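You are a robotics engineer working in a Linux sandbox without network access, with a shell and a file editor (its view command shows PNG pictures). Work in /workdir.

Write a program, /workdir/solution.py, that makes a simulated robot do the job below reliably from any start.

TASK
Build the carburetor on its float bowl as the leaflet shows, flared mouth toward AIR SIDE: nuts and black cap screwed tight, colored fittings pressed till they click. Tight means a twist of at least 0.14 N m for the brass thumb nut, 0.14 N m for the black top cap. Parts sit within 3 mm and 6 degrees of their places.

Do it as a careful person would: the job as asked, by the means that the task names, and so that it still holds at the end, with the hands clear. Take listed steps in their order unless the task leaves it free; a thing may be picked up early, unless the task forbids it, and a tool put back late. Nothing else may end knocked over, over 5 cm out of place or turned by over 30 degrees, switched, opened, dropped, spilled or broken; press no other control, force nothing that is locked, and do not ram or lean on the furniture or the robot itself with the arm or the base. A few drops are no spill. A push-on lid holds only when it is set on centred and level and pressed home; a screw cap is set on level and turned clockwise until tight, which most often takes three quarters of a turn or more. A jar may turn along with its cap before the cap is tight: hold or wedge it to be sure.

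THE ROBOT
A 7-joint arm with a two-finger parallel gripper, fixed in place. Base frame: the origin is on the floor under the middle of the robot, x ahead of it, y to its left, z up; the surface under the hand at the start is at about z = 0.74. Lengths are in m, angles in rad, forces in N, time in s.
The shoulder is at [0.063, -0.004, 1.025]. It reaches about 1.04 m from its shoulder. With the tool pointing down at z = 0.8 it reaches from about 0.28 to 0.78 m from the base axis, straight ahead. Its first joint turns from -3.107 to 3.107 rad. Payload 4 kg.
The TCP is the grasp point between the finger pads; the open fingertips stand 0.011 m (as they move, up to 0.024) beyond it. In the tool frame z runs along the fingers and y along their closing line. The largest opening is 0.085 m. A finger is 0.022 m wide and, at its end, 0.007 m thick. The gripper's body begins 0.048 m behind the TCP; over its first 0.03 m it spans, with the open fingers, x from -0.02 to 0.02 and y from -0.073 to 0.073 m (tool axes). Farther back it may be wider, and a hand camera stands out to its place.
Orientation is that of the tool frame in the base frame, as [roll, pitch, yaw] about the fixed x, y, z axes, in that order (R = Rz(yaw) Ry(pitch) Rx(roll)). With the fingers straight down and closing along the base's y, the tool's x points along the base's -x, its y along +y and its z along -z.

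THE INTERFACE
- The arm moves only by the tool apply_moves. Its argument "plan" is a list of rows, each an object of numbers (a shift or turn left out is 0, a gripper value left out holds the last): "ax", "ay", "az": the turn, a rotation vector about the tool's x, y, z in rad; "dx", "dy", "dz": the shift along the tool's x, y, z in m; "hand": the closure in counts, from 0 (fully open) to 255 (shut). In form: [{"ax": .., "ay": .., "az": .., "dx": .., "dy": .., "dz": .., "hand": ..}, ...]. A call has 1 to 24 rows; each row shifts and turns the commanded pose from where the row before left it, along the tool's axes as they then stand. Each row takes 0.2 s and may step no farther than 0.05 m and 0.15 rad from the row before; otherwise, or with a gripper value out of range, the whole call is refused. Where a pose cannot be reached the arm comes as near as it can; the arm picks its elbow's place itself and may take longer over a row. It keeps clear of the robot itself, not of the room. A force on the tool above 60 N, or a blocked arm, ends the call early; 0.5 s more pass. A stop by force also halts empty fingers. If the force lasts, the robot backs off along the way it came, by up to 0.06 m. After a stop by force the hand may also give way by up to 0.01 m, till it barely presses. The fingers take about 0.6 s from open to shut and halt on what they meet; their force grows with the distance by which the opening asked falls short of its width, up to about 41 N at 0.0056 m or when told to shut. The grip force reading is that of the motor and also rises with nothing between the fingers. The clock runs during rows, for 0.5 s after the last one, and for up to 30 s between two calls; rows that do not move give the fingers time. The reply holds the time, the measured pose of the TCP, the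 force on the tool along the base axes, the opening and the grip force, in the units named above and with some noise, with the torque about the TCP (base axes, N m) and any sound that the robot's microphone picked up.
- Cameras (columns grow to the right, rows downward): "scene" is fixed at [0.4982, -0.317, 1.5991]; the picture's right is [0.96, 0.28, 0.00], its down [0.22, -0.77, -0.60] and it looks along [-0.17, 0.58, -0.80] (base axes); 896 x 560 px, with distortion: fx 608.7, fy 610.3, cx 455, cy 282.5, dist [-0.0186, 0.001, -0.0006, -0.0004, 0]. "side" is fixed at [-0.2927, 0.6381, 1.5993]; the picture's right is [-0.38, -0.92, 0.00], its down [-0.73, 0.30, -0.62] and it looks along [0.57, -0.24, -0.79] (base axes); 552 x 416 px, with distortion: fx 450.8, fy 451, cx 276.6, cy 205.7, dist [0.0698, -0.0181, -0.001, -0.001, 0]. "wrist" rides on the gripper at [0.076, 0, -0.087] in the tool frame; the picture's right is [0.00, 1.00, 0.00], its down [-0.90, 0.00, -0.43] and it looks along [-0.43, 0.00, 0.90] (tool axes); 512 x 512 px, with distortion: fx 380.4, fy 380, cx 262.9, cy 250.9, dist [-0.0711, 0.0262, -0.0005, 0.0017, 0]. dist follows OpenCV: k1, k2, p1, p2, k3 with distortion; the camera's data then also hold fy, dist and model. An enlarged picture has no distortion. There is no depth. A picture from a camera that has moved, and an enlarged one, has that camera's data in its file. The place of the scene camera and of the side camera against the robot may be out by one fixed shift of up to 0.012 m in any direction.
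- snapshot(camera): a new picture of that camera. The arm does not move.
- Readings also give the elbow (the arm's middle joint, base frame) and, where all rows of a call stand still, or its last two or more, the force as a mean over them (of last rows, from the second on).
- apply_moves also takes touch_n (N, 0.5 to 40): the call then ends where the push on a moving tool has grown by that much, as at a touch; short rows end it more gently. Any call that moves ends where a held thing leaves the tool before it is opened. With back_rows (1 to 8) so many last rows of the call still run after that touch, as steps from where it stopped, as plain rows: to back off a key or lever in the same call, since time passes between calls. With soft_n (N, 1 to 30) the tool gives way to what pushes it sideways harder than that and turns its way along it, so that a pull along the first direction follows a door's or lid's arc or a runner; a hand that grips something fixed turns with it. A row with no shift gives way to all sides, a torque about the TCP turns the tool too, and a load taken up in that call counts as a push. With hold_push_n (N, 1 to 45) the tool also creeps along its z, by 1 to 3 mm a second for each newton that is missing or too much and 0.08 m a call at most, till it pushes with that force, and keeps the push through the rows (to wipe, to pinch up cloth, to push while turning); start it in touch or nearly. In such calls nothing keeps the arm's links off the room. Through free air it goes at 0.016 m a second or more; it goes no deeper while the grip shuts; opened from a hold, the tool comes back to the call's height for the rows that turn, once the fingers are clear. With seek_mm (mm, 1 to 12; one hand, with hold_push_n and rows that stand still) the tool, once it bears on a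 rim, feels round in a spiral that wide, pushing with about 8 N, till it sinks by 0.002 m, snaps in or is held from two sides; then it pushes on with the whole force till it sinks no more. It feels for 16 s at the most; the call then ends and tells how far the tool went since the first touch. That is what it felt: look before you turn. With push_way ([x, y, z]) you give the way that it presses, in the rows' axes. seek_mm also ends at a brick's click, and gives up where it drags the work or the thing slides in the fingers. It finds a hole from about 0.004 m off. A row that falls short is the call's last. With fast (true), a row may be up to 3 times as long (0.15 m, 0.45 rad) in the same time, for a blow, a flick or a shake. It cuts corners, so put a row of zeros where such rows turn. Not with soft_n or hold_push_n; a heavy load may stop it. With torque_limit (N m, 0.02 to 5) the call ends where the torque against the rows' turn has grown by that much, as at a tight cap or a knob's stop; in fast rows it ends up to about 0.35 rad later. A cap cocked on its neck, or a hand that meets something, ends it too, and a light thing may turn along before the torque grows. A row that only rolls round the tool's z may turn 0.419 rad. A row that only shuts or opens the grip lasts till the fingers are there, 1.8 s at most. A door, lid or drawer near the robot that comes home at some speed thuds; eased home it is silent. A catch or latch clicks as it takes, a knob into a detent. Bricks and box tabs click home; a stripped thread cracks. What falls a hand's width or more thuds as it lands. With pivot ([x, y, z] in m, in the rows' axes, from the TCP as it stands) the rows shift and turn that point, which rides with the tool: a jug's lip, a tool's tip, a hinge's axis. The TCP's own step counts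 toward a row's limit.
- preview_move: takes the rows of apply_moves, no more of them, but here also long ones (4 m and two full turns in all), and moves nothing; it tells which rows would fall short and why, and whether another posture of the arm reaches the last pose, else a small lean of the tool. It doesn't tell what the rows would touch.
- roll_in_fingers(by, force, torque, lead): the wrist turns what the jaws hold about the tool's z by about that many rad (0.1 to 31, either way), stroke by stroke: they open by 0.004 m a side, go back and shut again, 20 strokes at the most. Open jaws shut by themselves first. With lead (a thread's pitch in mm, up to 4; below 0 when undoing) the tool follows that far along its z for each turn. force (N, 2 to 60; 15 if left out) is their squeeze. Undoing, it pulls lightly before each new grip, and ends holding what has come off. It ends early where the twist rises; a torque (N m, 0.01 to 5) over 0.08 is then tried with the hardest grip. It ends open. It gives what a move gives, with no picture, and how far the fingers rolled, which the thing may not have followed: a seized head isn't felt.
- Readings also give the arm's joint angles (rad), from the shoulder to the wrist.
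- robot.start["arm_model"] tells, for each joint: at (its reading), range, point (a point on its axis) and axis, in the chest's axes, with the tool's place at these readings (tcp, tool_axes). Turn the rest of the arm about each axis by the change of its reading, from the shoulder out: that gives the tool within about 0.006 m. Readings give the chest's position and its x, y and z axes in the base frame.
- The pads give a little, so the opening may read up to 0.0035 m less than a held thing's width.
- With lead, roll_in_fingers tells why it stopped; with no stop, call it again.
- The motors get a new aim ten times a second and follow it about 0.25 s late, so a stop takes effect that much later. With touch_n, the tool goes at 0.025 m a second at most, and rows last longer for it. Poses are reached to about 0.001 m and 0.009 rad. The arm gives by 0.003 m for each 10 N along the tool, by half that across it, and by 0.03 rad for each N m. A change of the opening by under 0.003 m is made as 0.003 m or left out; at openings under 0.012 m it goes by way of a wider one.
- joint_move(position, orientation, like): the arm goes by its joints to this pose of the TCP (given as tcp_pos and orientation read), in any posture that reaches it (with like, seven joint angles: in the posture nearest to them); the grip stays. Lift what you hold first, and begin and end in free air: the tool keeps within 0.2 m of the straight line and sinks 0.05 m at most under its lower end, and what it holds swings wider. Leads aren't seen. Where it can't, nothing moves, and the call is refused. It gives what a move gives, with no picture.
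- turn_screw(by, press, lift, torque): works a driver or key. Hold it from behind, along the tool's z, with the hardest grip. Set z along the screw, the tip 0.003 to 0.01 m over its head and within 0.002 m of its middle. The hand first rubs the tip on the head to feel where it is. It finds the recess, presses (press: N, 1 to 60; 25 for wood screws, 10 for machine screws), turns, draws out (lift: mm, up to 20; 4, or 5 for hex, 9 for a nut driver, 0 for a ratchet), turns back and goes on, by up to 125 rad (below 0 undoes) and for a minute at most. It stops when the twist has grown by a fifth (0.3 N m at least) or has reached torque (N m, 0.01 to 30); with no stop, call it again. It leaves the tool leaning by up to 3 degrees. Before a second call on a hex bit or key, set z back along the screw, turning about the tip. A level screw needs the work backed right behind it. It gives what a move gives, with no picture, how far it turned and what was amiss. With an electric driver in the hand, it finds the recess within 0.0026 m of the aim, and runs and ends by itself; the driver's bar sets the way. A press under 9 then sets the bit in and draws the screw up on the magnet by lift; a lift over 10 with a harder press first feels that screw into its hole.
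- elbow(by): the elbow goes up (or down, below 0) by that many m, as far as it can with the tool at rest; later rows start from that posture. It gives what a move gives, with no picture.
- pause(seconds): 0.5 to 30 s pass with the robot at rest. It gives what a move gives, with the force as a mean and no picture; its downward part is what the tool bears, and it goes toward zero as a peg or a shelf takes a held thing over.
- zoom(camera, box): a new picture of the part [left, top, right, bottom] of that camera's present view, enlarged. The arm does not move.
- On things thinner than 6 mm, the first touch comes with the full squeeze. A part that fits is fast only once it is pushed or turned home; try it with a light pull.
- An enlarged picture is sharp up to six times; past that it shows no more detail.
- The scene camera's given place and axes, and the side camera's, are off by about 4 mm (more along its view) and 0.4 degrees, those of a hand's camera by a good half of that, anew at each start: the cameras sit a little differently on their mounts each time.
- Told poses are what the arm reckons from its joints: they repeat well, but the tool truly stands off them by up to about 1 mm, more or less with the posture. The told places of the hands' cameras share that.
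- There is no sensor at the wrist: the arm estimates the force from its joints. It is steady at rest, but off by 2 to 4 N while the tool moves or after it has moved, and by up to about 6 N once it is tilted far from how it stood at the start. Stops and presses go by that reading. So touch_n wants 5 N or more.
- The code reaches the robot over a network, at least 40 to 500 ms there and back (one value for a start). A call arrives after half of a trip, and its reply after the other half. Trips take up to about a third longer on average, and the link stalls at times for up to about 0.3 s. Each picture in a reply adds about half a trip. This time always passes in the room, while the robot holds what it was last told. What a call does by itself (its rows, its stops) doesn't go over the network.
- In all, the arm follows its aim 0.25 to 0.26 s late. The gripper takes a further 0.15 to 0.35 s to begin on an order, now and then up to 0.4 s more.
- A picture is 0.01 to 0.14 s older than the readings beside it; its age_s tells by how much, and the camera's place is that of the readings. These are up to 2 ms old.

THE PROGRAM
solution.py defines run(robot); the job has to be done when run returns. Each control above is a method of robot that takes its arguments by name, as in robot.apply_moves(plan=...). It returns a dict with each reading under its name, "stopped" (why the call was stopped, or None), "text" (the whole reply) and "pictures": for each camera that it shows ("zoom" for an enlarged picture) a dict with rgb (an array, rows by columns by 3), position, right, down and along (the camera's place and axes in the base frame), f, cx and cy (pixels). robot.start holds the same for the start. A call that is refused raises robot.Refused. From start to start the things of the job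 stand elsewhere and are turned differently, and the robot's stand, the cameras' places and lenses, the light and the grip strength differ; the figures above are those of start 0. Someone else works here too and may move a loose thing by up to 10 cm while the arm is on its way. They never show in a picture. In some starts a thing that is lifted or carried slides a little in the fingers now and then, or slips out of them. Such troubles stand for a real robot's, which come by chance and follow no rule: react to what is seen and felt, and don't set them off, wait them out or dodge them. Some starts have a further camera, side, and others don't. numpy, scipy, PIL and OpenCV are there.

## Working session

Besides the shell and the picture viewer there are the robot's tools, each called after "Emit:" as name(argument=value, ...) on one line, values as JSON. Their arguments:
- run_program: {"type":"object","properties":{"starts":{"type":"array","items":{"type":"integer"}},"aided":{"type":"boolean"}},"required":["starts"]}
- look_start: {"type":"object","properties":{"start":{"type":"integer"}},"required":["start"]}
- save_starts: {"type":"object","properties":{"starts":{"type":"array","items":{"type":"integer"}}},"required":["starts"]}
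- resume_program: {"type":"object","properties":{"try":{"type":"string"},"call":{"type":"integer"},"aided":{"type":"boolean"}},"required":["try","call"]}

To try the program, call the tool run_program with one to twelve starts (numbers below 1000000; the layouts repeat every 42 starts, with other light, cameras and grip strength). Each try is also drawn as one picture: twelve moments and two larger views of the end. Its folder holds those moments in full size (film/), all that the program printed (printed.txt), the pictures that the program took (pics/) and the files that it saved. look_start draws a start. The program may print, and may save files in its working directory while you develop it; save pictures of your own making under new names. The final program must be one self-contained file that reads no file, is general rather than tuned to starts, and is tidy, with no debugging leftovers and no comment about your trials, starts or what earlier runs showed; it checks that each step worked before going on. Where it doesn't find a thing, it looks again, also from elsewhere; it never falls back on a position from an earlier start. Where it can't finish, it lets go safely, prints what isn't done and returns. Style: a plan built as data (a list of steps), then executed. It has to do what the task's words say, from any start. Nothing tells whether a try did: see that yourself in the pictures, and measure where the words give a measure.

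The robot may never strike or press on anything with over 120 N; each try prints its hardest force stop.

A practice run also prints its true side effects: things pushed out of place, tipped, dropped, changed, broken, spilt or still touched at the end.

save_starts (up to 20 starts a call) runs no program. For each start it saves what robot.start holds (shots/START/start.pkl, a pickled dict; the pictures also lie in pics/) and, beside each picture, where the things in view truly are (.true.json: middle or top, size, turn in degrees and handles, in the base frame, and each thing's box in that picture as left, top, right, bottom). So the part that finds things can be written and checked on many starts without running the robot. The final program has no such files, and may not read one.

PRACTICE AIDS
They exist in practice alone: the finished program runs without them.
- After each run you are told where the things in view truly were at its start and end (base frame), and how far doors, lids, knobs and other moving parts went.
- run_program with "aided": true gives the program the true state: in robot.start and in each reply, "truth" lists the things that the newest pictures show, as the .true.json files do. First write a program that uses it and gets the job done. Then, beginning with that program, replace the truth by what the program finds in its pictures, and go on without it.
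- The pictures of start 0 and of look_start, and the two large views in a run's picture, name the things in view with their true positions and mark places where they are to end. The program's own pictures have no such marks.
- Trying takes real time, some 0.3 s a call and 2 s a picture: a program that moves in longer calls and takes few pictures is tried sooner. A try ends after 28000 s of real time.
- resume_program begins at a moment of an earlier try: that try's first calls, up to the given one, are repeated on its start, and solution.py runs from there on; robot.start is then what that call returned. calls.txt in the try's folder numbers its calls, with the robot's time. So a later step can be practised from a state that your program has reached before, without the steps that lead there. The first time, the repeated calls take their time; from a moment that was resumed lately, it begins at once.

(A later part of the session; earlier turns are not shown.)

```bash
cd /workdir && cat dev/src/20_shapes.py dev/src/25_kinds.py
```

```text
# ---------------------------------------------------------------- the parts

STUDS, PINS = (-64, 64), (-16, 16)
INLET_BOSS, CHOKE_BOSS, VENT_BOSS = (28, -20, 44), (0, 36, 60), (0, -38, 60)
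RACK_HOLES, RACK_TOP, CRADLE_TOP = (-90, -30, 30, 90), 30, 14


def bowl_shape():
    s = Shape().block("wood", (-80, -45, 0), (80, 45, 18)).frame(80, 45, 18)
    s.line((-30, -45.1, 3.4), (30, -45.1, 3.4)).line((-30, -45.1, 3.4), (-30, -45.1, 18)).line((30, -45.1, 3.4), (30, -45.1, 18))
    for k, stud, pin in zip((-1, 1), STUDS, PINS):
        s.block("steel", (-34, k * 25.6, 18), (34, k * 27.4, 51.5)).block("steel", (k * 32.6, -27, 18), (k * 34.6, 27, 51.5))
        s.block("steel", (k * 34, -9.1, 45), (k * 72.5, 9.1, 51.2))
        s.line((k * 35, -9.1, 51.2), (k * 72.5, -9.1, 51.2), (k * 72.5, 9.1, 51.2), (k * 35, 9.1, 51.2))
        s.line((-30, k * 27.4, 51.5), (30, k * 27.4, 51.5)).line((-30, k * 25.6, 51.5), (30, k * 25.6, 51.5))
        s.line((k * 32.6, -23, 51.5), (k * 32.6, 23, 51.5))
        s.lathe("steel", (2.95, 52), (2.95, 72.5), (2, 74), at=(stud, 0)).ring((stud, 0, 74), 2)
        s.lathe("steel", (1.5, 24), (1.5, 50), at=(pin, 0))
        for side in (-1, 1):
            s.line(*[np.array((k * 68, side * 34, 24)) + 5.6 * level((30 + 60 * n) * DEG) for n in range(7)])
    return s.block("steel", (-33, -26, 18), (33, 26, 23))


def rack_shape():
    s = Shape().block("teak", (-115, -15, 0), (115, 15, RACK_TOP)).frame(114.6, 14.6, RACK_TOP)
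    for x in RACK_HOLES:
        s.ring((x, 0, RACK_TOP), 4.2)
    return s


def cradle_shape():
    s = Shape().block("teak", (-30, -40, 0), (30, 40, 4))
    for k in (-1, 1):
        s.block("teak", (k * 22, -40, 0), (k * 28, 40, CRADLE_TOP))
        s.line(*[(k * x, y, CRADLE_TOP) for x, y in ((22, 40), (28, 40), (28, -40), (22, -40), (22, 40))])
    return s


def stand_shape():
    s = Shape().plate("steel", (-210, -87, 2), (210, -87, 2), (210, 87, 2), (-210, 87, 2))
    for y in (-87, -83):
        s.plate("steel", (-210, y, 2), (210, y, 2), (210, y + 143, 270), (-210, y + 143, 270))
    for x in (-127, 127):
        s.plate("steel", (x, -82, 2), (x, 75, 2), (x, 14, 182))
    s.line((-210, -87, 2), (210, -87, 2)).line((-210, -80, 2), (-210, 87, 2), (210, 87, 2), (210, -80, 2))
    return s.line((-210, -87, 2), (-210, 56, 270), (210, 56, 270), (210, -87, 2))


def float_shape():
    s = Shape().block("black", (-12, -21, 0), (12, 21, 24)).frame(12, 21, 24).frame(12, 21, 0).rings((4, 0), (4, 24))
    for x, y in product((-12, 12), (-21, 21)):
        s.line((x, y, 0), (x, y, 24))
    return s


def gasket_shape():
    s = Shape()
    for k, stud in zip((-1, 1), STUDS):
        s.block("mint", (-35, k * 22, 0), (35, k * 28, 3)).block("mint", (k * 29, -28, 0), (k * 35, 28, 3))
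        s.block("mint", (k * 34, -10, 0), (k * 75, 10, 3))
        for z in (0, 3):
            s.line(*[(k * x, k * y, z) for x, y in ((35, 28), (35, 10), (75, 10), (75, -10), (35, -10), (35, -28), (-35, -28))])
            s.ring((stud, 0, z), 3.7)
    return s.frame(29, 22, 0).frame(29, 22, 3)


def body_shape():
    s = Shape().block("steel", (-34.5, -27.4, 0), (34.5, 27.4, 4.8)).block("steel", (-74.5, -9.4, 0), (74.5, 9.4, 3.9))
    for k, stud in zip((-1, 1), STUDS):
        s.line(*[(k * x, k * y, 4.8) for x, y in ((34.5, 10), (34.5, 27.4), (-34.5, 27.4), (-34.5, 10))])
        s.line(*[(k * x, y, 3.9) for x, y in ((35, 9.4), (74.5, 9.4), (74.5, -9.4), (35, -9.4))]).ring((stud, 0, 3.9), 3.66)
    s.lathe("steel", (20.5, 4), (20.5, 68), (18.85, 68), (18.85, 78)).rings((20.5, 68), (18.85, 78), (17.86, 78))
    for (x, y, z), radius, foot in ((INLET_BOSS, 6.75, 5), (CHOKE_BOSS, 7.65, 46), (VENT_BOSS, 7.65, 47)):
        s.lathe("steel", (radius, foot), (radius, z), at=(x, y)).rings((radius, z), (4.6, z), at=(x, y))
    s.cone("steel", (0, -50, 28), (0, -26, 28), 22, 18.5).cone("steel", (0, -26, 28), (0, 46, 28), 18.5, 18.5)
    return s.ring((0, -50, 28), 22, Y).ring((0, 46, 28), 18.5, Y)


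def nut_shape():
    s = Shape().lathe("brass", (7.9, 0), (7.9, 9), (11, 9), (11, 30))
    return s.rings((7.8, 0.2), (11, 8.9), (10.9, 30))


def inlet_shape():
    s = Shape().lathe("steel", (2.6, 0), (3.6, 1), (3.6, 9), (7, 9), (7, 23), (3, 23), (3, 30), (4, 30), (2.8, 36))
    return s.rings((2.6, 0), (7, 9), (7, 22.5), (4, 30), (2.8, 36))


def choke_shape():
    s = Shape().lathe("brass", (2.6, 0), (3.6, 1), (3.6, 9), (6.8, 9), (6.8, 13)).lathe("blue", (8, 13), (8, 24.5), (6.7, 26))
    return s.rings((2.6, 0), (6.8, 9), (8, 13), (6.7, 26))


def vent_shape():
    s = Shape().lathe("brass", (2.6, 0), (3.6, 1), (3.6, 9), (7, 9), (7, 21), (8.5, 21), (8.5, 25))
    return s.rings((2.6, 0), (7, 9), (8.5, 21), (8.4, 24.8))


def slide_shape():
    s = Shape().lathe("mirror", (15.9, 0), (15.9, 57)).lathe("dusk", (15.9, 57), (15.9, 58))
    return s.rings((15.9, 0), (15.9, 58), (12.9, 58))


def needle_shape():
    return Shape().lathe("brass", (1.35, 0), (1.35, 54.5), (5, 54.5), (5, 66)).rings((4.9, 54.7), (4.8, 65.7))


def spring_shape():
    s = Shape()
    for x, y, _ in 9 * circle(Z, 24):
        s.lathe("wire", (1.1, 0), (1.1, 23), at=(x, y), outlined=False)
    return s.lathe("air", (10.1, 0), (10.1, 22)).rings((10.1, 1), (10.1, 22.7), (8.5, 23))


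def cap_shape():
    s = Shape().lathe("black", (23.8, 0), (23.8, 25)).lathe("brass", (4, 25), (4, 35), (3, 36))
    return s.rings((23.7, 0.7), (23.6, 25), (3, 36))


def boot_shape():
    return Shape().lathe("red", (8, 0), (8, 16), (4.1, 26.5), (3.4, 27)).rings((8, 0), (3.4, 27))


@dataclass
class Grip:
    """Where the fingers can take a part (mm): its width, the stretch of its axis that has this width,
    how much of that the pads had best cover, and the closing line (None: any)."""
    width: float
    zone: tuple
    bite: float
    across: np.ndarray = None


@dataclass(eq=False)
class Kind:
    """A sort of thing. sides: how often it looks the same in a turn about its axis (0: round)."""
    name: str
    shape: Shape
    colour: str
    sides: int = 0
    tilts: tuple = ((0, 0),)
    grips: tuple = ()
    peg: float = 0
    reversible: bool = False
    squeeze: float = 8

    @cached_property
    def rests(self):
        """Its poses at rest on a level top, with its middle over the origin."""
        rests = []
        for about_x, about_y in self.tilts:
            T = turned(Y, about_y * DEG) @ turned(X, about_x * DEG)
            rests.append(shift(-np.r_[put(T, self.shape.middle)[:2], put(T, self.shape.corners)[:, 2].min()]) @ T)
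        return rests


@dataclass(eq=False)
class Thing:
    kind: Kind
    pose: np.ndarray
    score: float = 0
    loose: bool = True

    @property
    def middle(self):
        return put(self.pose, self.kind.shape.middle)

    @property
    def corners(self):
        return put(self.pose, self.kind.shape.corners)


UPRIGHT, LYING, UPENDED = (0, 0), (0, 90), (0, 180)
BOWL = Kind("float bowl", bowl_shape(), "wood", 2)
RACK = Kind("rack", rack_shape(), "teak", 2)
CRADLE = Kind("cradle", cradle_shape(), "teak", 2)
STAND = Kind("leaflet stand", stand_shape(), "steel", 1)
FLOAT = Kind("float", float_shape(), "black", 2, (UPRIGHT, LYING, (90, 0)),
             (Grip(24, (0, 24), 8, X), Grip(42, (0, 24), 8, Y)), reversible=True)
GASKET = Kind("gasket", gasket_shape(), "mint", 2, (UPRIGHT,), (Grip(56, (0, 3), 3, Y),), reversible=True, squeeze=2)
BODY = Kind("carburetor body", body_shape(), "steel", 1, (UPRIGHT,), (Grip(41, (46, 68), 15, X),))
NUT = Kind("thumb nut", nut_shape(), "brass", 0, (UPRIGHT, LYING, UPENDED), (Grip(22, (9, 30), 12),))
INLET = Kind("white fuel inlet", inlet_shape(), "steel", 0, (LYING,), (Grip(14, (9, 23), 8),), 9)
CHOKE = Kind("blue choke plunger", choke_shape(), "blue", 0, ((0, 92), UPENDED), (Grip(16, (13, 25), 9),), 9)
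VENT = Kind("yellow vent cap", vent_shape(), "brass", 0, ((0, 84), UPENDED), (Grip(17, (14, 25), 8),), 9)
SLIDE = Kind("throttle slide", slide_shape(), "dusk", 0, (UPRIGHT, LYING), (Grip(32, (0, 58), 10),))
NEEDLE = Kind("jet needle", needle_shape(), "brass", 0, ((0, 86),), (Grip(10, (54.5, 66), 7),), 25)
SPRING = Kind("slide spring", spring_shape(), "wire", 0, (UPRIGHT, LYING), (Grip(20, (0, 23), 8),), reversible=True)
CAP = Kind("black top cap", cap_shape(), "black", 0, (UPRIGHT, LYING), (Grip(48, (0, 25), 11),))
BOOT = Kind("red cable boot", boot_shape(), "red", 0, (UPRIGHT, LYING), (Grip(16, (0, 16), 10),))


@dataclass
class Step:
    """One step of the leaflet. Lengths are in mm.

    seat: the part's place on the thing that it goes onto. entry: how far over its seat it first meets
    that thing. drop: how far over its seat it may be let go. lean: how far the hand may lean (degrees).
    """
    name: str
    kind: Kind
    onto: Kind
    seat: tuple
    way: str
    entry: float
    drop: float = 0
    lean: float = 30


PLAN = [
    Step("first float on its pin", FLOAT, BOWL, (PINS[0], 0, 24), "set", 28, 20),
    Step("second float on its pin", FLOAT, BOWL, (PINS[1], 0, 24), "set", 28, 20),
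    Step("gasket over the studs", GASKET, BOWL, (0, 0, 52), "set", 22, 5),
    Step("body over the studs", BODY, BOWL, (0, 0, 55), "set", 19),
    Step("first thumb nut", NUT, BOWL, (STUDS[0], 0, 59), "screw", 15, lean=0),
    Step("second thumb nut", NUT, BOWL, (STUDS[1], 0, 59), "screw", 15, lean=0),
    Step("white inlet in the side boss", INLET, BODY, (*INLET_BOSS[:2], INLET_BOSS[2] - 9), "press", 9, 4, 45),
    Step("blue choke in the rear boss", CHOKE, BODY, (*CHOKE_BOSS[:2], CHOKE_BOSS[2] - 9), "press", 9, 4, 45),
    Step("yellow vent in the front boss", VENT, BODY, (*VENT_BOSS[:2], VENT_BOSS[2] - 9), "press", 9, 4, 45),
    Step("slide in the tower", SLIDE, BODY, (0, 0, 12), "set", 66, 30),
    Step("needle in the slide", NEEDLE, BODY, (0, 0, 12), "set", 60, 30),
    Step("spring in the slide", SPRING, BODY, (0, 0, 66), "set", 12, 10),
    Step("black cap on the tower", CAP, BODY, (0, 0, 68), "screw", 10, lean=0),
    Step("red boot on the cap", BOOT, CAP, (0, 0, 25), "press", 11, 4, 60),
]
```

```bash
cd /workdir && cat dev/src/30_arm.py dev/src/40_view.py
```

```text
# ----------------------------------------------------------------- the arm

WIDEST = 85 * MM


def fingertip(opening):
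    """How far the fingertips stand beyond the TCP."""
    return np.interp(opening / MM, (0, 22, 45, 65, 85), (24, 24.2, 22, 17.7, 11)) * MM


@cache
def hand_shape(opening):
    """Blocks round the fingers, the gripper, its camera and the wrist."""
    half, tip = opening / 2 / MM, fingertip(opening) / MM
    hand = Shape()
    for side in (-1, 1):
        for wide, inner, outer, back, front in ((11, half, half + 7.5, tip - 38, tip),
                                                (8, half, half + 13, tip - 40, tip - 7),
                                                (14, half, half + 28, tip - 54, tip - 39),
                                                (20, 0, max(63, half + 32), -104, tip - 66),
                                                (20, half, half + 32, tip - 66, tip - 54)):
            hand.block(None, (-wide, side * inner, back), (wide, side * outer, front))
    hand.block(None, (-53, -17, -125), (98, 17, -84))
    hand.block(None, (0, -48, -165), (77, 48, -138))
    for x, y in ((47, 24), (24, 47), (40, 40)):
        hand.block(None, (-x, -y, -360), (x, y, -100))
    return hand


def pointing(heading, lean=0.0):
    """The tool pointing down with its camera toward heading and its fingers leaning that way."""
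    return spin(Z, heading) @ spin(Y, np.pi - lean) @ spin(Z, np.pi)


def straight(start, goal, step=0.045, turn=0.14):
    """Poses on the straight way from start to goal, without the start."""
    move = untwist(inv(start) @ goal)
    count = 1 + int(max(norm(move[:3]) / step, norm(move[3:]) / turn))
    return [start @ twist(move * (k + 1) / count) for k in range(count)]


class Arm:
    """The robot, with the pose that it was last told (aim) and the pose that it reads (tool)."""

    def __init__(self, robot):
        self.robot = robot
        model = robot.start["arm_model"]
        chest = pose(np.array(robot.start["chest axes"]).T, robot.start["chest position"])
        joints, tcp = put(chest, model["point"]), put(chest, model["tcp"])
        self.shoulder = np.r_[joints[0, :2], joints[1, 2]]
        self.links = norm(np.diff([self.shoulder, joints[3], joints[5], tcp], axis=0))
        self.limits = np.array(model["range"])
        self.read(robot.start)
        self.aim, self.opening = self.tool, WIDEST

    def read(self, reply):
        self.reply = reply
        self.tool = pose(Rotation.from_euler("xyz", reply["orientation"]).as_matrix(), reply["tcp_pos"])
        self.joints, self.width = np.array(reply["joint angles"]), reply["gripper_width"]
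        self.force, self.torque = np.array(reply["ft_force"]), np.array(reply["torque"])
        return reply["stopped"]

    def outward(self, point):
        return heading_of(point - self.shoulder)

    def forward(self, q):
        upper = spin(Z, q[0]) @ spin(Y, q[1])
        fore = upper @ spin(Z, -q[2]) @ spin(Y, q[3])
        tool = fore @ spin(Z, -q[4]) @ spin(Y, q[5]) @ spin(Z, np.pi - q[6])
        return pose(tool, self.shoulder + self.links @ [upper[:, 2], fore[:, 2], tool[:, 2]])

    def solve(self, poses):
        """Joint angles with the elbow up for each pose, and how awkward they are (inf: out of reach)."""
        poses = np.reshape(poses, (-1, 4, 4))
        upper, fore, hand = self.links
        wrist = poses[:, :3, 3] - hand * poses[:, :3, 2] - self.shoulder
        span, out = norm(wrist), unit(wrist)
        q1 = np.arctan2(out[:, 1], out[:, 0])
        q2 = np.arccos(out[:, 2]) - np.arccos(np.clip((upper ** 2 + span ** 2 - fore ** 2) / (2 * upper * span), -1, 1))
        q4 = np.arccos(np.clip((span ** 2 - upper ** 2 - fore ** 2) / (2 * upper * fore), -1, 1))
        rest = (spin(Z, q1) @ spin(Y, q2 + q4)).transpose(0, 2, 1) @ poses[:, :3, :3]
        q5 = -np.arctan2(rest[:, 1, 2], rest[:, 0, 2])
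        q6 = np.arccos(np.clip(rest[:, 2, 2], -1, 1))
        q7 = wrap(np.pi - np.arctan2(rest[:, 2, 1], -rest[:, 2, 0]))
        q = np.stack([q1, q2, 0 * q1, q4, q5, q6, q7], 1)
        room = np.minimum(q - self.limits[:, 0], self.limits[:, 1] - q)
        cost = 2 * (np.maximum(0.7 - room, 0) ** 2).sum(1) + 0.1 * q5 ** 2 + 0.02 * q7 ** 2
        cost[(room.min(1) < 0.1) | (q4 < 0.25) | (q6 < 0.25) | (abs(q5) > 1.7) | (norm(wrist[:, :2]) < 0.17)] = np.inf
        return q, cost

    def reaches(self, poses):
        return np.isfinite(self.solve(poses)[1])

    def follow(self, path, **options):
        """Go through the poses; tells why the arm stopped, if it did."""
        for first in range(0, len(path), 24):
            part = path[first:first + 24]
            rows = [dict(zip(("dx", "dy", "dz", "ax", "ay", "az"), map(float, untwist(inv(a) @ b))))
                    for a, b in zip([self.aim] + part, part)]
            stopped = self.read(self.robot.apply_moves(plan=rows, **options))
            self.aim = part[-1]
            if stopped:
                self.aim = self.tool
                return stopped
        return None

    def slide(self, goal, step=0.02, **options):
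        return self.follow(straight(self.aim, goal, step), **options)

    def go(self, goal):
        """Go by the joints; tells why the arm stopped, if it did."""
        start, end = self.solve([self.aim, goal])[0]
        try:
            angles = Rotation.from_matrix(goal[:3, :3]).as_euler("xyz")
            stopped = self.read(self.robot.joint_move(position=goal[:3, 3].tolist(), orientation=angles.tolist(), like=end.tolist()))
        except self.robot.Refused:
            way = [self.aim] + [self.forward(q) for q in np.linspace(start, end, 3 + int(12 * abs(end - start).max()))[1:-1]] + [goal]
            return self.follow([T for a, b in zip(way, way[1:]) for T in straight(a, b)])
        self.aim = self.tool if stopped else goal
        return stopped

    def jaws(self, opening):
        self.opening = float(np.clip(opening, 0, WIDEST))
        self.read(self.robot.apply_moves(plan=[{"hand": round(255 * (1 - self.opening / WIDEST))}]))


# ----------------------------------------------------------------- pictures

class View:
    """A picture without distortion, with its camera's pose and what the hand hides in it."""

    def __init__(self, picture):
        self.rgb, self.focal, self.centre = picture["rgb"], picture["f"], np.array([picture["cx"], picture["cy"]])
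        if picture.get("dist") is not None:
            lens = np.array([[self.focal, 0, picture["cx"]], [0, picture["fy"], picture["cy"]], [0, 0, 1]])
            plain = lens.copy()
            plain[1, 1] = self.focal
            self.rgb = cv2.undistort(self.rgb, lens, np.array(picture["dist"], float), None, plain)
        axes = Rotation.from_matrix(np.array([picture["right"], picture["down"], picture["along"]]).T)
        self.told = self.pose = pose(axes.as_matrix(), picture["position"])
        self.size = np.array(self.rgb.shape[1::-1])
        self.blind, self.tone = np.zeros(self.rgb.shape[:2], np.uint8), np.zeros(3)
        if picture.get("dist") is not None:
            self.blind[~self.rgb.any(2) & ~np.pad(np.ones(self.size[::-1] - 40, bool), 20)] = 1

    @cached_property
    def smooth(self):
        return cv2.GaussianBlur(self.rgb.astype(np.float32), (0, 0), 0.7)

    @cached_property
    def tint(self):
        """Redness, blueness and lightness of each pixel."""
        red, green, blue = np.log(self.smooth + 10).transpose(2, 0, 1)
        return np.dstack([red - green, blue - green, green])

    @cached_property
    def colours(self):
        """Which pixels can be of which colour, judged against the table's tone."""
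        red, blue, light = (self.tint - self.tone).transpose(2, 0, 1)
        mint = (red - 0.3 * light < -0.3) & (blue < 0.1)
        table = (red < 0.1) & (blue < 0.2) & ~mint
        return {"table": table, "mint": mint, "blue": blue > 0.3, "red": (red > 0.95) & (blue > -0.75),
                "teak": (red < 1.05) & (red + 0.15 * np.minimum(blue, 0) > 0.46),
                "brass": (red > 0.15) & (red + 0.1 * blue < 0.48) & (blue + 0.3 * (0.5 - light) < -0.05) & (light > -1.1),
                "wood": (red > 0.24) & (red < 0.5) & (blue < 0.08) & (light > -1.1),
                "steel": (red > 0.08) & (red < 0.36) & (blue > -0.15) & (blue < 0.3) & (light > -1),
                "black": (red > 0.08) & (red < 0.55) & (blue + 0.5 * light > -1.7) & (blue < 0.3) & (light < -0.05)
                & ((blue > -0.1) | (light < -1)),
                "wire": (red > 0.06) & (red < 0.33) & (blue > -0.05) & (blue < 0.3),
                "dusk": red > 0.12, "no paper": table | (red > 0.6) & (light > -0.8)}

    def patch(self, point, radius, count):
        """The part of the picture within radius of a point, count pixels across."""
        part, at = copy(self), self.pixels(point)
        for cached in ("smooth", "tint", "colours"):
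            part.__dict__.pop(cached, None)
        scale = count / (2 * radius * self.focal / self.depth(point))
        warp = np.c_[scale * np.eye(2), count / 2 - scale * at]
        rgb = cv2.GaussianBlur(self.rgb, (0, 0), 0.35 / scale) if scale < 0.6 else self.rgb
        part.rgb = cv2.warpAffine(rgb, warp, (count, count), borderMode=cv2.BORDER_REPLICATE)
        part.blind = cv2.warpAffine(self.blind, warp, (count, count), flags=cv2.INTER_NEAREST, borderValue=1)
        part.focal, part.centre, part.size = scale * self.focal, warp @ (*self.centre, 1), np.array([count, count])
        return part

    def depth(self, points):
        return (points - self.pose[:3, 3]) @ self.pose[:3, 2]

    def pixels(self, points):
        seen = put(inv(self.pose), points)
        return self.focal * seen[..., :2] / np.maximum(seen[..., 2:], 0.005) + self.centre

    def ground(self, pixels, z):
        """Where the rays of these pixels meet the level z."""
        pixels = np.asarray(pixels, float)
        rays = np.concatenate([(pixels - self.centre) / self.focal, np.ones_like(pixels[..., :1])], -1) @ self.pose[:3, :3].T
        return self.pose[:3, 3] + rays * (z - self.pose[2, 3]) / np.minimum(rays[..., 2:], -1e-3)

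    def sample(self, layer, pixels, outside=0):
        spot = np.round(pixels).astype(int)
        inside = ((spot >= 2) & (spot < self.size - 2)).all(-1)
        spot = np.clip(spot, 0, self.size - 1)
        return np.where(inside, layer[spot[..., 1], spot[..., 0]], outside)

    def draw(self, shape, T):
        """The shape's picture, as the number of each pixel's colour in shape.colours (0: not there)."""
        layer = np.zeros(self.blind.shape, np.uint8)
        seen = put(inv(self.pose) @ T, shape.corners)
        at = np.round(8 * (self.focal * seen[:, :2] / np.maximum(seen[:, 2:], 0.005) + self.centre)).astype(np.int32)
        for piece, number in sorted(shape.pieces, key=lambda entry: -seen[entry[0], 2].min()):
            if seen[piece, 2].min() > 0.005:
                cv2.fillConvexPoly(layer, cv2.convexHull(at[piece]), number, shift=3)
        return layer

    def edges_near(self, spots, ways, reach):
        """For each model edge: its normal in the picture, the way to the best edge there, and that edge's weight."""
        at = self.pixels(spots)
        along = unit(self.pixels(spots + 1e-4 * ways) - at)
        normal = along[:, ::-1] * (1, -1)
        reach = max(reach * self.focal / np.median(self.depth(spots)), 2.5)
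        gap = max(0.5, reach / 16)
        count = int(reach / gap) + 3
        steps = np.arange(-count, count + 1) * gap
        profile = 0
        for side in (-1.5, 0, 1.5):
            where = ((at + side * along)[:, None] + steps[:, None] * normal[:, None]).astype(np.float32)
            profile = profile + cv2.remap(self.smooth, where, None, cv2.INTER_CUBIC, borderMode=cv2.BORDER_REPLICATE) / 3
        slope = norm(profile[:, 2:] - profile[:, :-2]) / (2 * gap)
        before, peak, after = slope[:, :-2], slope[:, 1:-1], slope[:, 2:]
        merit = ((peak >= before) & (peak > after)) * np.minimum(peak, 25) ** 0.7 * np.exp(-1.4 * (steps[2:-2] / reach) ** 2)
        best = np.arange(len(spots)), merit.argmax(1)
        between_steps = 0.5 * (before - after)[best] / ((before - 2 * peak + after)[best] - 1e-9)
        way = steps[2:-2][best[1]] + gap * np.clip(between_steps, -1, 1)
        return normal, way, (merit[best] > 0) * np.clip((peak[best] - 1.5) / 6, 0, 1)


def fit(shape, T, views, slack, axes=np.eye(3), screens=(), reaches=(3, 2, 1.5, 1, 0.7, 0.5, 0.5), mount=None):
    """Move a shape till its edges lie on those in the views.

    slack tells how far it may be off along and about the axes (mm, degrees), and screens are
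    (shape, pose) pairs that may hide it. A mount (the camera's error as a twist) is improved too.
    Returns the pose and the share of the edges that were met.
    """
    frame = pose(axes, put(T, shape.middle))
    local, move, met = inv(frame) @ T, np.zeros(6), []
    firm = 1 / np.r_[np.maximum(slack, 1e-3) * np.repeat((MM, DEG), 3), np.repeat((3 * MM, 0.3 * DEG), 3)] ** 2
    for reach in np.array(reaches) * MM:
        A, b, met = np.diag(firm), -firm * np.r_[move, np.zeros(6) if mount is None else mount], []
        for view in views:
            eye = view.pose[:3, 3]
            spots, ways = shape.edges(put(inv(T), eye))
            spots, ways = put(T, spots), ways @ T[:3, :3].T
            shown = view.sample(view.blind, view.pixels(spots), 1) == 0
            for screen, where in screens:
                shown &= ~screen.hides(put(inv(where), spots), put(inv(where), eye))
            if shown.sum() < 8:
                continue
            spots = spots[shown]
            normal, way, weight = view.edges_near(spots, ways[shown], reach)
            seen = put(inv(view.pose), spots)
            pixel = seen[:, 2] / view.focal
            miss, blur = way * pixel, max(0.3 * MM, 0.8 * np.median(pixel))
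            pull = np.c_[normal, -(normal * seen[:, :2]).sum(1) / seen[:, 2]]
            push = pull @ view.pose[:3, :3].T @ axes
            J = np.c_[push, np.cross(put(inv(frame), spots), push), -pull, -np.cross(seen, pull)]
            J[:, 6:] *= mount is not None
            met += list(weight * (abs(miss) < 1.5 * blur))
            weight = weight / (1 + (miss / max(0.3 * reach, 0.6 * blur)) ** 2) * min(1, 40 / len(spots)) / blur ** 2
            A += J.T @ (J * weight[:, None])
            b += J.T @ (weight * miss)
        step = np.linalg.solve(A, b)
        move += step[:6]
        T = frame @ twist(move) @ local
        if mount is not None:
            mount += step[6:]
            for view in views:
                view.pose = view.told @ twist(mount)
    return T, np.mean(met) if met else 0.0


class Camera:
    """The camera on the hand."""

    def __init__(self, arm):
        self.arm, self.error, self.tone = arm, np.zeros(6), np.zeros(3)
        self.first = View(arm.robot.start["pictures"]["wrist"])
        self.told, self.count = inv(arm.tool) @ self.first.told, 1

    @property
    def mount(self):
        return self.told @ twist(self.error)

    def gaze(self, point, heading, lean, distance):
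        """The tool's pose from which the camera looks at a point."""
        axes = pointing(heading, lean)
        return pose(axes, point - axes @ put(self.mount, distance * Z))

    def look(self, points=None, margin=8 * MM):
        """A picture of the whole view, or an enlarged one round the points."""
        if points is None:
            view = View(self.arm.robot.snapshot(camera="wrist")["pictures"]["wrist"])
        else:
            self.first.pose = self.arm.tool @ self.mount
            at, size = self.first.pixels(points), self.first.size
            side = np.ptp(at, axis=0).max() + 2 * margin * self.first.focal / self.first.depth(points).mean()
            side = int(np.clip(side, size.min() / 6, size.min()))
            left, top = (int(n) for n in np.clip((at.min(0) + at.max(0) - side) / 2, 0, size - side))
            view = View(self.arm.robot.zoom(camera="wrist", box=[left, top, left + side, top + side])["pictures"]["zoom"])
        self.count += 1
        self.told = self.told @ twist(untwist(inv(self.arm.tool @ self.told) @ view.told) / self.count * (self.count < 20))
        view.pose = view.told @ twist(self.error)
        view.tool = self.arm.aim = self.arm.tool = view.told @ inv(self.told)
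        view.blind |= view.draw(hand_shape(self.arm.width), view.tool) > 0
        view.tone = self.tone
        return view
```

```bash
cd /workdir && cat dev/src/50_scene.py
```

```text
# ---------------------------------------------------------- what stands where

FARTHEST = 1.0


def grown(mask, pixels):
    size = 2 * max(int(round(pixels)), 1) + 1
    return cv2.dilate(mask.astype(np.uint8), cv2.getStructuringElement(cv2.MORPH_ELLIPSE, (size, size))) > 0


def explained(view, things):
    """The pixels that show these things or the hand."""
    known = view.blind > 0
    for thing in things:
        shape, depth = thing.kind.shape, view.depth(thing.middle)
        if depth > 0.03 and (abs(view.pixels(thing.middle) - view.size / 2) < view.size / 2 + 2 * shape.reach * view.focal / depth).all():
            layer = view.draw(shape, thing.pose)
            known |= grown(layer > 0, 3 * MM * view.focal / depth) & np.any(
                [view.colours[colour] for colour in shape.colours if colour in view.colours], axis=0)
            if not any(colour in ("teak", "wood") for colour in shape.colours):
                known |= grown(layer > 0, 2 * MM * view.focal / depth)
    return known


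class Outline:
    """Compares a kind's coloured outline with one spot of a picture."""

    def __init__(self, view, kind, point, play, others):
        self.shape = kind.shape
        radius = 1.15 * self.shape.reach + play
        count = int(np.clip(2 * radius / (0.8 * MM), 64, 160))
        self.view, self.pixel = view.patch(point, radius, count), 2 * radius / count
        self.play = max(int(play / self.pixel), 1)
        self.free = ~explained(self.view, others)
        self.masks = {number + 1: self.view.colours[colour] & self.free
                      for number, colour in enumerate(self.shape.colours) if colour in self.view.colours}

    def match(self, T):
        """How well it matches at best near this pose (0 to 1), the share of it in sight, and the pixel of its middle."""
        def overlap(mask, stencil):
            inner = stencil[self.play:-self.play, self.play:-self.play]
            return cv2.matchTemplate(mask.astype(np.float32), inner.astype(np.float32), cv2.TM_CCORR)

        layer = self.view.draw(self.shape, T)
        inside = np.isin(layer, list(self.masks))
        rim = grown(inside, max(4 * MM, 0.15 * self.shape.reach) / self.pixel) & (layer == 0)
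        hit = sum(overlap(mask, layer == number) for number, mask in self.masks.items())
        sight, whole = overlap(self.free, inside), inside.sum() + 1
        score = hit / (0.7 * sight + 0.3 * whole + overlap(np.any(list(self.masks.values()), axis=0), rim))
        row, column = np.unravel_index(score.argmax(), score.shape)
        return score[row, column], sight[row, column] / whole, self.view.pixels(put(T, self.shape.middle)) + (column, row) - self.play

    def settle(self, T):
        """The score and the pose of the best match, with the thing shifted on its level."""
        score, _, pixel = self.match(T)
        middle = put(T, self.shape.middle)
        return score, shift(self.view.ground(pixel, middle[2]) - middle) @ T


def swung(T, shape, angle):
    """The pose turned about the upright through the shape's middle."""
    middle = put(T, shape.middle)
    return shift(middle) @ turned(Z, angle) @ shift(-middle) @ T


class Scene:
    """The table, the things known on it, and points on whatever else stands there."""

    def __init__(self):
        self.table, self.things = 0.74, []
        self.top, self.clutter = np.zeros((0, 3)), np.zeros((0, 3))

    def the(self, kind):
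        return next((thing for thing in self.things if thing.kind is kind), None)

    def others(self, thing):
        return [other for other in self.things if other is not thing]

    def hole(self, number):
        rack = self.the(RACK)
        return put(rack.pose, np.array([RACK_HOLES[number], 0, RACK_TOP]) * MM)

    def on_table(self, points, margin=0.0):
        planes = ConvexHull(self.top[:, :2]).equations
        return (points[..., :2] @ planes[:, :2].T + planes[:, 2]).max(-1) < -margin

    def find_table(self, views):
        """Take the green cells of the table's level for its top; gives the top's tone in these views."""
        cells = grid(np.arange(-1.2, 1.2, 0.02), np.arange(-1.2, 1.2, 0.02), [self.table])
        green, tints = np.zeros(len(cells), bool), []
        for view in views:
            at = view.pixels(cells)
            tint = np.stack([view.sample(view.tint[..., k], at) for k in range(3)], 1)
            here = (tint[:, 0] < -0.05) & (tint[:, 1] < 0) & (tint[:, 2] > 3.8) & (view.sample(view.blind, at, 1) == 0)
            green |= here
            tints.append(tint[here])
        patches, count = ndimage.label(ndimage.binary_opening(green.reshape(120, 120)))
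        if count == 0:
            raise Trouble("no table is in sight")
        top = cells[patches.ravel() == 1 + np.bincount(patches.ravel())[1:].argmax()]
        self.top = np.unique(np.vstack([self.top, top]), axis=0)
        return np.median(np.vstack(tints), axis=0)

    def seeds(self, view, kind, others):
        """Pixels amid blobs of the kind's colour that lie on the table, the likeliest first."""
        known = explained(view, others)
        mask = view.colours[kind.colour] & ~known
        if kind is STAND:
            places = grid(*[np.arange(-FARTHEST, FARTHEST, 0.12)] * 2, [self.table + kind.shape.middle[2]])
            found = view.pixels(places[self.on_table(places, -0.05)])
            return found[view.sample(cv2.blur(mask.astype(np.float32), (15, 15)), found) > 0.5]
        pixel = view.depth(view.ground(view.size / 2, self.table)) / view.focal
        own = 1 + kind.shape.colours.index(kind.colour)
        sample = view.patch(view.ground(view.size / 2, self.table), kind.shape.reach * 1.5, 64)
        area = (sample.draw(kind.shape, shift(view.ground(view.size / 2, self.table)) @ kind.rests[0]) == own).mean()
        area *= (3 * kind.shape.reach / pixel) ** 2
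        near, wide = (2 * int(n * kind.shape.reach / pixel) + 1 for n in (0.75, 1.5))
        amount = cv2.GaussianBlur(cv2.blur(mask.astype(np.float32), (near, near)), (0, 0), near / 6) * near ** 2
        ground = cv2.blur((view.colours["table"] | known & (view.blind == 0)).astype(np.float32), (wide + 8, wide + 8))
        peaks = (amount == cv2.dilate(amount, np.ones((near, near)))) & (amount > 0.08 * area) & (ground > 0.3)
        found = np.argwhere(peaks)[np.argsort(-np.minimum(amount[peaks] / area, 0.5) - ground[peaks]), ::-1]
        places = view.ground(found, self.table + kind.shape.middle[2])
        return found[self.on_table(places, -0.01) & (norm(places[:, :2]) < FARTHEST)][:8]

    def poses_at(self, view, pixel, kind):
        """The rests that a thing can have with its middle at this pixel, and whether it is free to shift there."""
        poses = []
        for support in (0, CRADLE_TOP * MM) if kind is GASKET else (0,):
            for rest in kind.rests:
                middle = view.ground(pixel, self.table + support + put(rest, kind.shape.middle)[2])
                poses.append(shift((*middle[:2], self.table + support)) @ rest)
        for number in range(len(RACK_HOLES)) if kind.peg and self.the(RACK) else ():
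            T = shift(self.hole(number) - kind.peg * MM * Z)
            head = put(T, kind.shape.middle * 1.4)
            if norm(view.ground(pixel, head[2]) - head) < 20 * MM:
                poses.append(T)
        return poses

    def match_at(self, view, pixel, kind, others):
        """The best pose for each way to rest at this pixel, as things with their scores."""
        shape, found = kind.shape, []
        for T in self.poses_at(view, pixel, kind):
            play = 4 * MM + (0 if kind.peg and T[2, 2] > 0.99 else 0.5 * shape.reach)
            rounds = [np.arange(0, 180 if kind.sides == 2 else 360, 15), (-10, -5, 0, 5, 10), (-3, 0, 3)]
            for angles in [(0,)] if kind.sides == 0 and abs(T[2, 2]) > 0.99 else rounds:
                outline = Outline(view, kind, put(T, shape.middle), play, others)
                score, T = max((outline.settle(swung(T, shape, angle * DEG)) for angle in angles), key=lambda pair: pair[0])
                play = max(0.4 * play, 3 * MM)
            found.append(Thing(kind, T, score))
        return found

    def spot(self, kind, views, others):
        """Likely places of a thing of this kind, the best first."""
        found, tried = [], []
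        seeds = [(view, pixel) for view in views for pixel in self.seeds(view, kind, others)]
        for view, pixel in sorted(seeds, key=lambda seed: norm(seed[1] - seed[0].size * (0.5, 0.4))):
            place = view.ground(pixel, self.table + kind.shape.middle[2])
            if sum(norm(place - earlier) < 0.6 * kind.shape.reach for earlier in tried) < 2:
                tried.append(place)
                found += [thing for thing in self.match_at(view, pixel, kind, others) if thing.score > 0.25]
        found = sorted(found, key=lambda thing: -thing.score)[:12]
        for thing in found:
            thing.score = self.likeness(thing, views, others)
        return sorted(found, key=lambda thing: -thing.score)

    def likeness(self, thing, views, others):
        """How well the views that show its place agree with a thing (0 to 1)."""
        total, weights = 0, 0.1
        for view in views:
            if view.depth(thing.middle) > 0.05 and (abs(view.pixels(thing.middle) / view.size - 0.5) < 0.5).all():
                score, sight, _ = Outline(view, thing.kind, thing.middle, 3 * MM, others).match(thing.pose)
                total, weights = total + sight ** 2 * score, weights + sight ** 2
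        return total / weights

    def find_stand(self, views, steady):
        """A leaflet stand whose edges show in the steady views and which covers no bare table, or None."""
        found = []
        for guess in self.spot(STAND, views, self.things)[:6:2]:
            for aside, angle in ((0, 0), (80, 0), (-80, 0), (0, 15), (0, -15)):
                T, met = fit(STAND.shape, guess.pose @ shift(aside * MM * X) @ turned(Z, angle * DEG), steady,
                             (30, 30, 0, 0, 0, 5), reaches=(30, 30, 20, 20, 10, 10, 5, 3, 2))
                bare = np.concatenate([view.colours["no paper"][(view.draw(STAND.shape, T) > 0) & (view.blind == 0)] for view in steady])
                found.append(Thing(STAND, T, met - 10 * bare.sum() / (len(bare) + 1), False))
        return max((stand for stand in found if stand.score > 0.45), key=lambda stand: stand.score, default=None)

    def carve(self, views):
        """Keep as clutter the space over the table that no view shows to be free."""
        cell = 10 * MM
        low, high = self.top.min(0), self.top.max(0)
        axes = np.arange(low[0], high[0], cell), np.arange(low[1], high[1], cell), self.table + np.arange(cell / 2, 0.34, cell)
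        points = grid(*axes)
        left = np.flatnonzero(np.repeat(self.on_table(points[::len(axes[2])], 0.02), len(axes[2])))
        for view, doubt in views:
            free = view.colours["table"] & (view.blind == 0)
            for thing in self.things:
                free |= grown(view.draw(thing.kind.shape, thing.pose), doubt * view.focal / max(view.depth(thing.middle), 0.2))
            free = cv2.morphologyEx(free.astype(np.uint8), cv2.MORPH_CLOSE, np.ones((2, 2))) & (view.blind == 0)
            room = view.sample(cv2.distanceTransform(free, cv2.DIST_L2, 3), view.pixels(points[left]))
            left = left[room * view.depth(points[left]) / view.focal < doubt]
        solid = np.zeros([len(axis) for axis in axes], bool)
        solid.flat[left] = True
        solid = np.logical_and.accumulate(solid, axis=2)
        self.clutter = points[(solid & ~ndimage.binary_erosion(solid)).ravel()]
```

```bash
cd /workdir && cat dev/src/60_planner.py
```

```text
# ------------------------------------------------------- grasps and free ways

HOVER, SPARE = 65 * MM, 11 * MM
MARGINS = (5 * MM, 2.5 * MM, 0.8 * MM)
AROUND = np.array([turned(Z, k * 15 * DEG) for k in range(24)])


def raised(T, height):
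    return shift(height * Z) @ T


def backed(T, distance):
    return T @ shift(-distance * Z)


def lowest(shape, T):
    return put(T, shape.corners)[:, 2].min()


class Space:
    """What the hand has to keep clear of."""

    def __init__(self, scene, without=None):
        self.table = scene.table
        skins = [put(thing.pose, thing.kind.shape.skin) for thing in scene.others(without)]
        self.points = np.vstack([scene.clutter, *skins]).astype(np.float32)

    def gap(self, T, hand, enough):
        """The least distance between the hand at this pose and the things, up to enough."""
        corners = put(T, hand.corners)
        low, high = (corners.min(0) - enough).astype(np.float32), (corners.max(0) + enough).astype(np.float32)
        near = self.points[self.points[:, 2] > low[2]]
        for k in (0, 1):
            near = near[(near[:, k] > low[k]) & (near[:, k] < high[k])]
        near = put(inv(T), near)
        near = near[((near > hand.corners.min(0) - enough) & (near < hand.corners.max(0) + enough)).all(1)]
        for low, high, _ in hand.blocks if len(near) else ():
            enough = min(enough, norm(np.maximum(np.maximum(low - near, near - high), 0)).min())
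        return enough

    def clear(self, poses, hand, margin):
        return all(lowest(hand, T) > self.table + 0.8 * MM and self.gap(T, hand, margin) >= margin for T in poses)


@dataclass
class Grasp:
    """The tool's pose in a part's frame. Grasps with the same key differ by a turn about a round part's axis only."""
    pose: np.ndarray
    width: float
    lean: float
    cost: float
    key: tuple


@cache
def grasps_of(kind):
    grasps = []
    for grip in kind.grips:
        first, last = grip.zone
        stretch = np.linspace(first, last, 41)
        lines = [level(k * 15 * DEG) for k in range(24)] if grip.across is None else [grip.across, -grip.across]
        for lean, height, past in product(range(-180, 180, 15), np.arange(first - 5, last + 6, 1.5), (-2.5, -1.2, 0, 2.5, 4, 6)):
            sin, cos = np.sin(lean * DEG), np.cos(lean * DEG)
            if past and abs(sin) < 0.6:
                continue
            behind_tip, aside = (stretch - height) * cos + past, (stretch - height) * sin
            covered = (behind_tip > 1.2) & (behind_tip < 36) & (abs(aside) < 10)
            bite = covered.mean() * (last - first)
            if bite < 0.5 * grip.bite or bite > grip.bite + 12:
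                continue
            cost = 1.5 * max(1 - bite / grip.bite, 0) + 0.03 * max(bite - grip.bite, 0) + 0.3 * (grip is not kind.grips[0])
            cost += 0.5 * max(1 - behind_tip[covered].mean() / 4, 0)
            if abs(sin) > 0.6:
                cost += 0.02 * abs(stretch[covered].mean() - np.clip(kind.shape.middle[2] / MM, first, last))
            for number, line in enumerate(lines):
                along = sin * np.cross(line, Z) - cos * Z
                point = height * MM * Z + (past * MM - fingertip(grip.width * MM)) * along
                key = (grip.width, lean, height, past, number if kind.sides == 1 else 0)
                grasps.append(Grasp(pose(np.c_[np.cross(line, along), line, along], point), grip.width * MM, abs(lean), cost, key))
    length = 2 * kind.shape.middle[2]
    for along, line, past in product(AROUND[:, :3, 0], (Z, -Z), (0, 2, 4, 6)) if kind.sides == 0 else ():
        point = length / 2 * Z + (past * MM - fingertip(length)) * along
        grasps.append(Grasp(pose(np.c_[np.cross(line, along), line, along], point), length, 90, 1.4 - 0.15 * past, ("ends", past, line[2])))
    return grasps


def squared(thing):
    """The same thing in the frame that suits planning: the upper end up if both are alike, y level if it is round."""
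    T, kind = thing.pose, thing.kind
    if kind.reversible and T[2, 2] < -0.3:
        T = reversed_pose(kind, T)
    if kind.sides == 0 and abs(T[2, 2]) < 0.9:
        side = unit(np.cross(Z, T[:3, 2]))
        T = pose(np.c_[np.cross(side, T[:3, 2]), side, T[:3, 2]], T[:3, 3])
    return T


def reversed_pose(kind, T):
    return T @ shift(2 * kind.shape.middle[2] * Z) @ turned(X, np.pi)


@dataclass
class Place:
    """Poses that would all do for a part, how far over them it first meets something, and may be let go."""
    poses: np.ndarray
    entry: float = 0
    drop: float = 0
    lean: float = 180
    screwed: bool = False
    onto: Thing = None


class Planner:
    def __init__(self, arm, scene):
        self.arm, self.scene = arm, scene

    def seat(self, step):
        onto = self.scene.the(step.onto)
        poses = onto.pose @ shift(np.array(step.seat) * MM) @ AROUND[::24 // (step.kind.sides or 24)]
        return Place(poses, step.entry * MM, step.drop * MM, step.lean, step.way == "screw", onto)

    def free_spots(self, thing, reach):
        """Roomy spots on the table at about this reach, the best first."""
        spots = self.scene.top[self.scene.on_table(self.scene.top, 0.06)]
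        off = abs(norm((spots - self.arm.shoulder)[:, :2]) - reach)
        spots, off = spots[off < 0.13], off[off < 0.13]
        room = cKDTree(Space(self.scene, thing).points[:, :2]).query(spots[:, :2])[0]
        order = np.argsort(0.3 * off + 0.03 * norm(spots - thing.middle) - np.minimum(room, 0.11))
        chosen = []
        for spot, free in zip(spots[order], room[order]):
            if free > thing.kind.shape.reach + 0.015 and all(norm(spot - other) > 0.08 for other in chosen):
                chosen.append(np.r_[spot[:2], self.scene.table])
        return chosen[:4]

    def leads_on(self, thing, T, places):
        """Whether a part at this pose could be taken on to one of the places with room to spare."""
        present, thing.pose = thing.pose, T
        onward = self.grasp(thing, places, MARGINS[:1])
        thing.pose = present
        return onward is not None

    def upright_places(self, thing, seat):
        """Places to stand a part up from which it can go to its seat, the best first."""
        kind, rack, places = thing.kind, self.scene.the(RACK), []
        for number in (1, 2, 3) if 0 < kind.peg < 20 else (0,) if kind.peg else ():
            hole = self.scene.hole(number)
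            if all(norm((other.middle - hole)[:2]) > 15 * MM for other in self.scene.things if other is not rack):
                places.append(Place(shift(hole - kind.peg * MM * Z) @ AROUND, kind.peg * MM, 0.5 * kind.peg * MM, onto=rack))
        for spot in self.free_spots(thing, 0.52) if UPRIGHT in kind.tilts else ():
            facing = shift(spot) @ turned(Z, self.arm.outward(spot)) @ AROUND @ kind.rests[0]
            places += [Place(facing, drop=MM)] if kind.sides == 0 else [Place(T[None]) for T in facing[::6]]
        return (place for place in places if self.leads_on(thing, place.poses[0], [seat]))

    def lying_places(self, thing, seat):
        """Places to lay a part down from which it can go to its seat or be stood up."""
        rests = [rest for rest in thing.kind.rests if abs(rest[2, 2]) < 0.5]
        for rest, spot, aside in product(rests, self.free_spots(thing, 0.6), (0, -45, 45, -90, 90)):
            T = shift(spot) @ turned(Z, self.arm.outward(spot) + np.pi + aside * DEG - heading_of(rest[:3, 2])) @ rest
            if self.leads_on(thing, T, chain([seat], self.upright_places(thing, seat))):
                yield Place(T @ AROUND if thing.kind.sides == 0 else T[None], drop=MM)

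    def next_move(self, thing, step, aside=False):
        """The grasp and the place for a part's next move toward its seat; with aside, to a free spot only."""
        seat = self.seat(step)
        for margins in (MARGINS[:2], MARGINS[2:]):
            for places in ([] if aside else [seat], islice(self.upright_places(thing, seat), 4), islice(self.lying_places(thing, seat), 4)):
                if move := self.grasp(thing, places, margins):
                    return move
        return None

    def arc(self, T, width, space, margin, rise=0.0):
        """The longest free turn of the hand about its own axis here: its first pose and its angle."""
        middle = T @ turned(Z, self.arm.solve(T)[0][0, 6])
        angles = np.arange(-150, 151, 10) * DEG
        hand = hand_shape(width + 7 * MM)
        poses = [middle @ turned(Z, angle) for angle in angles]
        free = [reached and space.clear([P], hand, margin) and self.arm.reaches(raised(P, rise))[0]
                for P, reached in zip(poses, self.arm.reaches(poses))]
        runs = [run for run, in ndimage.find_objects(ndimage.label(free)[0])]
        if not runs:
            return T, 0
        run = max(runs, key=lambda run: run.stop - run.start)
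        return poses[run.start], angles[run.stop - 1] - angles[run.start]

    def delivery(self, place, hold, width, space, margin):
        """The part's pose at a place for this hold (the tool in the part's frame), and how far over it the hand stays clear."""
        tools = place.poses @ hold
        over = np.array([raised(T, place.entry + 15 * MM) for T in tools])
        cost = self.arm.solve(tools)[1] + self.arm.solve(over)[1] + np.where(tools[:, 2, 2] < -0.3, 0, np.inf)
        hand = hand_shape(width + 7 * MM)
        if place.screwed and np.isfinite(cost.min()):
            first, angle = self.arc(tools[cost.argmin()], width, space, margin, place.entry + 15 * MM)
            return (first @ inv(hold), 0) if angle > 35 * DEG else None
        for k in np.argsort(cost)[:np.isfinite(cost).sum()]:
            if space.clear([raised(tools[k], place.drop), over[k], backed(over[k], 30 * MM)], hand, margin):
                height = place.drop
                while height > 0 and space.clear([raised(tools[k], max(height - MM, 0))], hand, min(margin, 1.5 * MM)):
                    height = max(height - MM, 0)
                return place.poses[k], height
        return None

    def way_out(self, thing, T):
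        """The tool's poses that take a gripped part off its rest."""
        racked = thing.kind.peg and thing.pose[2, 2] > 0.9
        up = raised(T, (thing.kind.peg * bool(racked) + 10) * MM)
        return [up, backed(up, 35 * MM)]

    def grasp(self, thing, places, margins=MARGINS):
        """The best grasp with which a part can be taken and brought to one of the places, and that place; or None."""
        frames = [squared(thing)]
        if thing.kind.reversible and abs(frames[0][2, 2]) < 0.3:
            frames.append(squared(Thing(thing.kind, reversed_pose(thing.kind, frames[0]))))
        options = [(frame, grasp) for frame in frames for grasp in grasps_of(thing.kind)]
        tools = np.array([frame @ grasp.pose for frame, grasp in options])
        kept = np.flatnonzero((tools[:, 2, 2] < -0.4) & (abs(tools[:, 2, 1]) < 0.52))
        tools, lean = tools[kept], np.arccos(-tools[kept, 2, 2].clip(-1, 1))
        cost = np.array([options[k][1].cost for k in kept]) + 0.5 * lean ** 2 + 0.3 * (lean > 0.1) + 2.5 * abs(tools[:, 2, 1])
        cost += self.arm.solve(tools)[1]
        cost[~self.arm.reaches(tools @ shift(-HOVER * Z))] = np.inf
        for width in {grasp.width for _, grasp in options}:
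            tips = np.vstack([hand_shape(width).corners, hand_shape(width + SPARE).corners])
            low = (tools[:, 2, :3] @ tips.T).min(1) + tools[:, 2, 3] < self.scene.table + 0.8 * MM
            cost[low & np.array([options[k][1].width == width for k in kept])] = np.inf
        around, without = Space(self.scene), Space(self.scene, thing)

        @cache
        def takes(k, margin):
            width = options[kept[k]][1].width
            out, hand = self.way_out(thing, tools[k]), hand_shape(width + SPARE)
            return (without.clear([backed(tools[k], back * HOVER) for back in (0, 0.25, 0.6, 1)] + out, hand, margin)
                    and self.arm.reaches(out).all() and around.clear([tools[k]], hand, 0.8 * MM))

        order = np.argsort(cost)[:np.isfinite(cost).sum()]
        for place in places if any(takes(k, margins[-1]) for k in order) else ():
            for margin in margins:
                delivered = {}
                for k in order:
                    frame, grasp = options[kept[k]]
                    if grasp.lean > place.lean or delivered.get(grasp.key) is False or not takes(k, margin):
                        continue
                    delivered[grasp.key] = self.delivery(place, grasp.pose, grasp.width, without, min(margin, 2 * MM)) is not None
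                    if delivered[grasp.key]:
                        thing.pose = frame
                        return grasp, place
        return None

    def route(self, goal, hand, held):
        """Poses to go by, joint by joint, so as to come to the goal without touching anything."""
        arm, space = self.arm, Space(self.scene, held)
        ends = [space.gap(T, hand, 0.03) for T in (arm.aim, goal)]

        def lifted(T, height, radius):
            T = raised(T, max(self.scene.table + height - lowest(hand, T), 0))
            inward = -level(arm.outward(T[:3, 3]))
            T = shift(inward * max(norm((T[:3, 3] - arm.shoulder)[:2]) - radius, 0)) @ T
            return next((P for P in (shift(inward * k * 0.02) @ T for k in range(20)) if arm.reaches(P)[0]), T)

        def passes(way, margin):
            joints, costs = arm.solve([arm.aim] + way)
            if not np.isfinite(costs[1:]).all():
                return False
            for a, b in zip(joints, joints[1:]):
                for t in np.linspace(0, 1, 3 + int(abs(b - a) @ (40, 40, 0, 30, 15, 15, 7)))[1:]:
                    T = arm.forward(a + (b - a) * t)
                    near = [0.6 * gap + 0.15 * norm((T - end)[:3, 3]) for gap, end in zip(ends, (arm.aim, goal))]
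                    if not space.clear([T], hand, min(margin, *near)):
                        return False
            return True

        short = norm((goal - arm.aim)[:2, 3]) < 0.1 or min(lowest(hand, arm.aim), lowest(hand, goal)) > self.scene.table + 0.09
        ways = [[goal]] if short else []
        for height, radius in ((0.1, 1), (0.16, 1), (0.16, 0.45), (0.22, 1), (0.22, 0.45), (0.36, 1), (0.36, 0.45)):
            way = [lifted(arm.aim, height, radius), lifted(goal, height, radius), goal]
            ways.append([T for T, same in zip(way, (arm.aim, goal, None)) if same is None or norm((T - same)[:3, 3]) > 5 * MM])
        for margin, way in product((0.02, 0.008, 0.002), ways):
            if passes(way, margin):
                return way
        raise Trouble("no free way for the hand")
```

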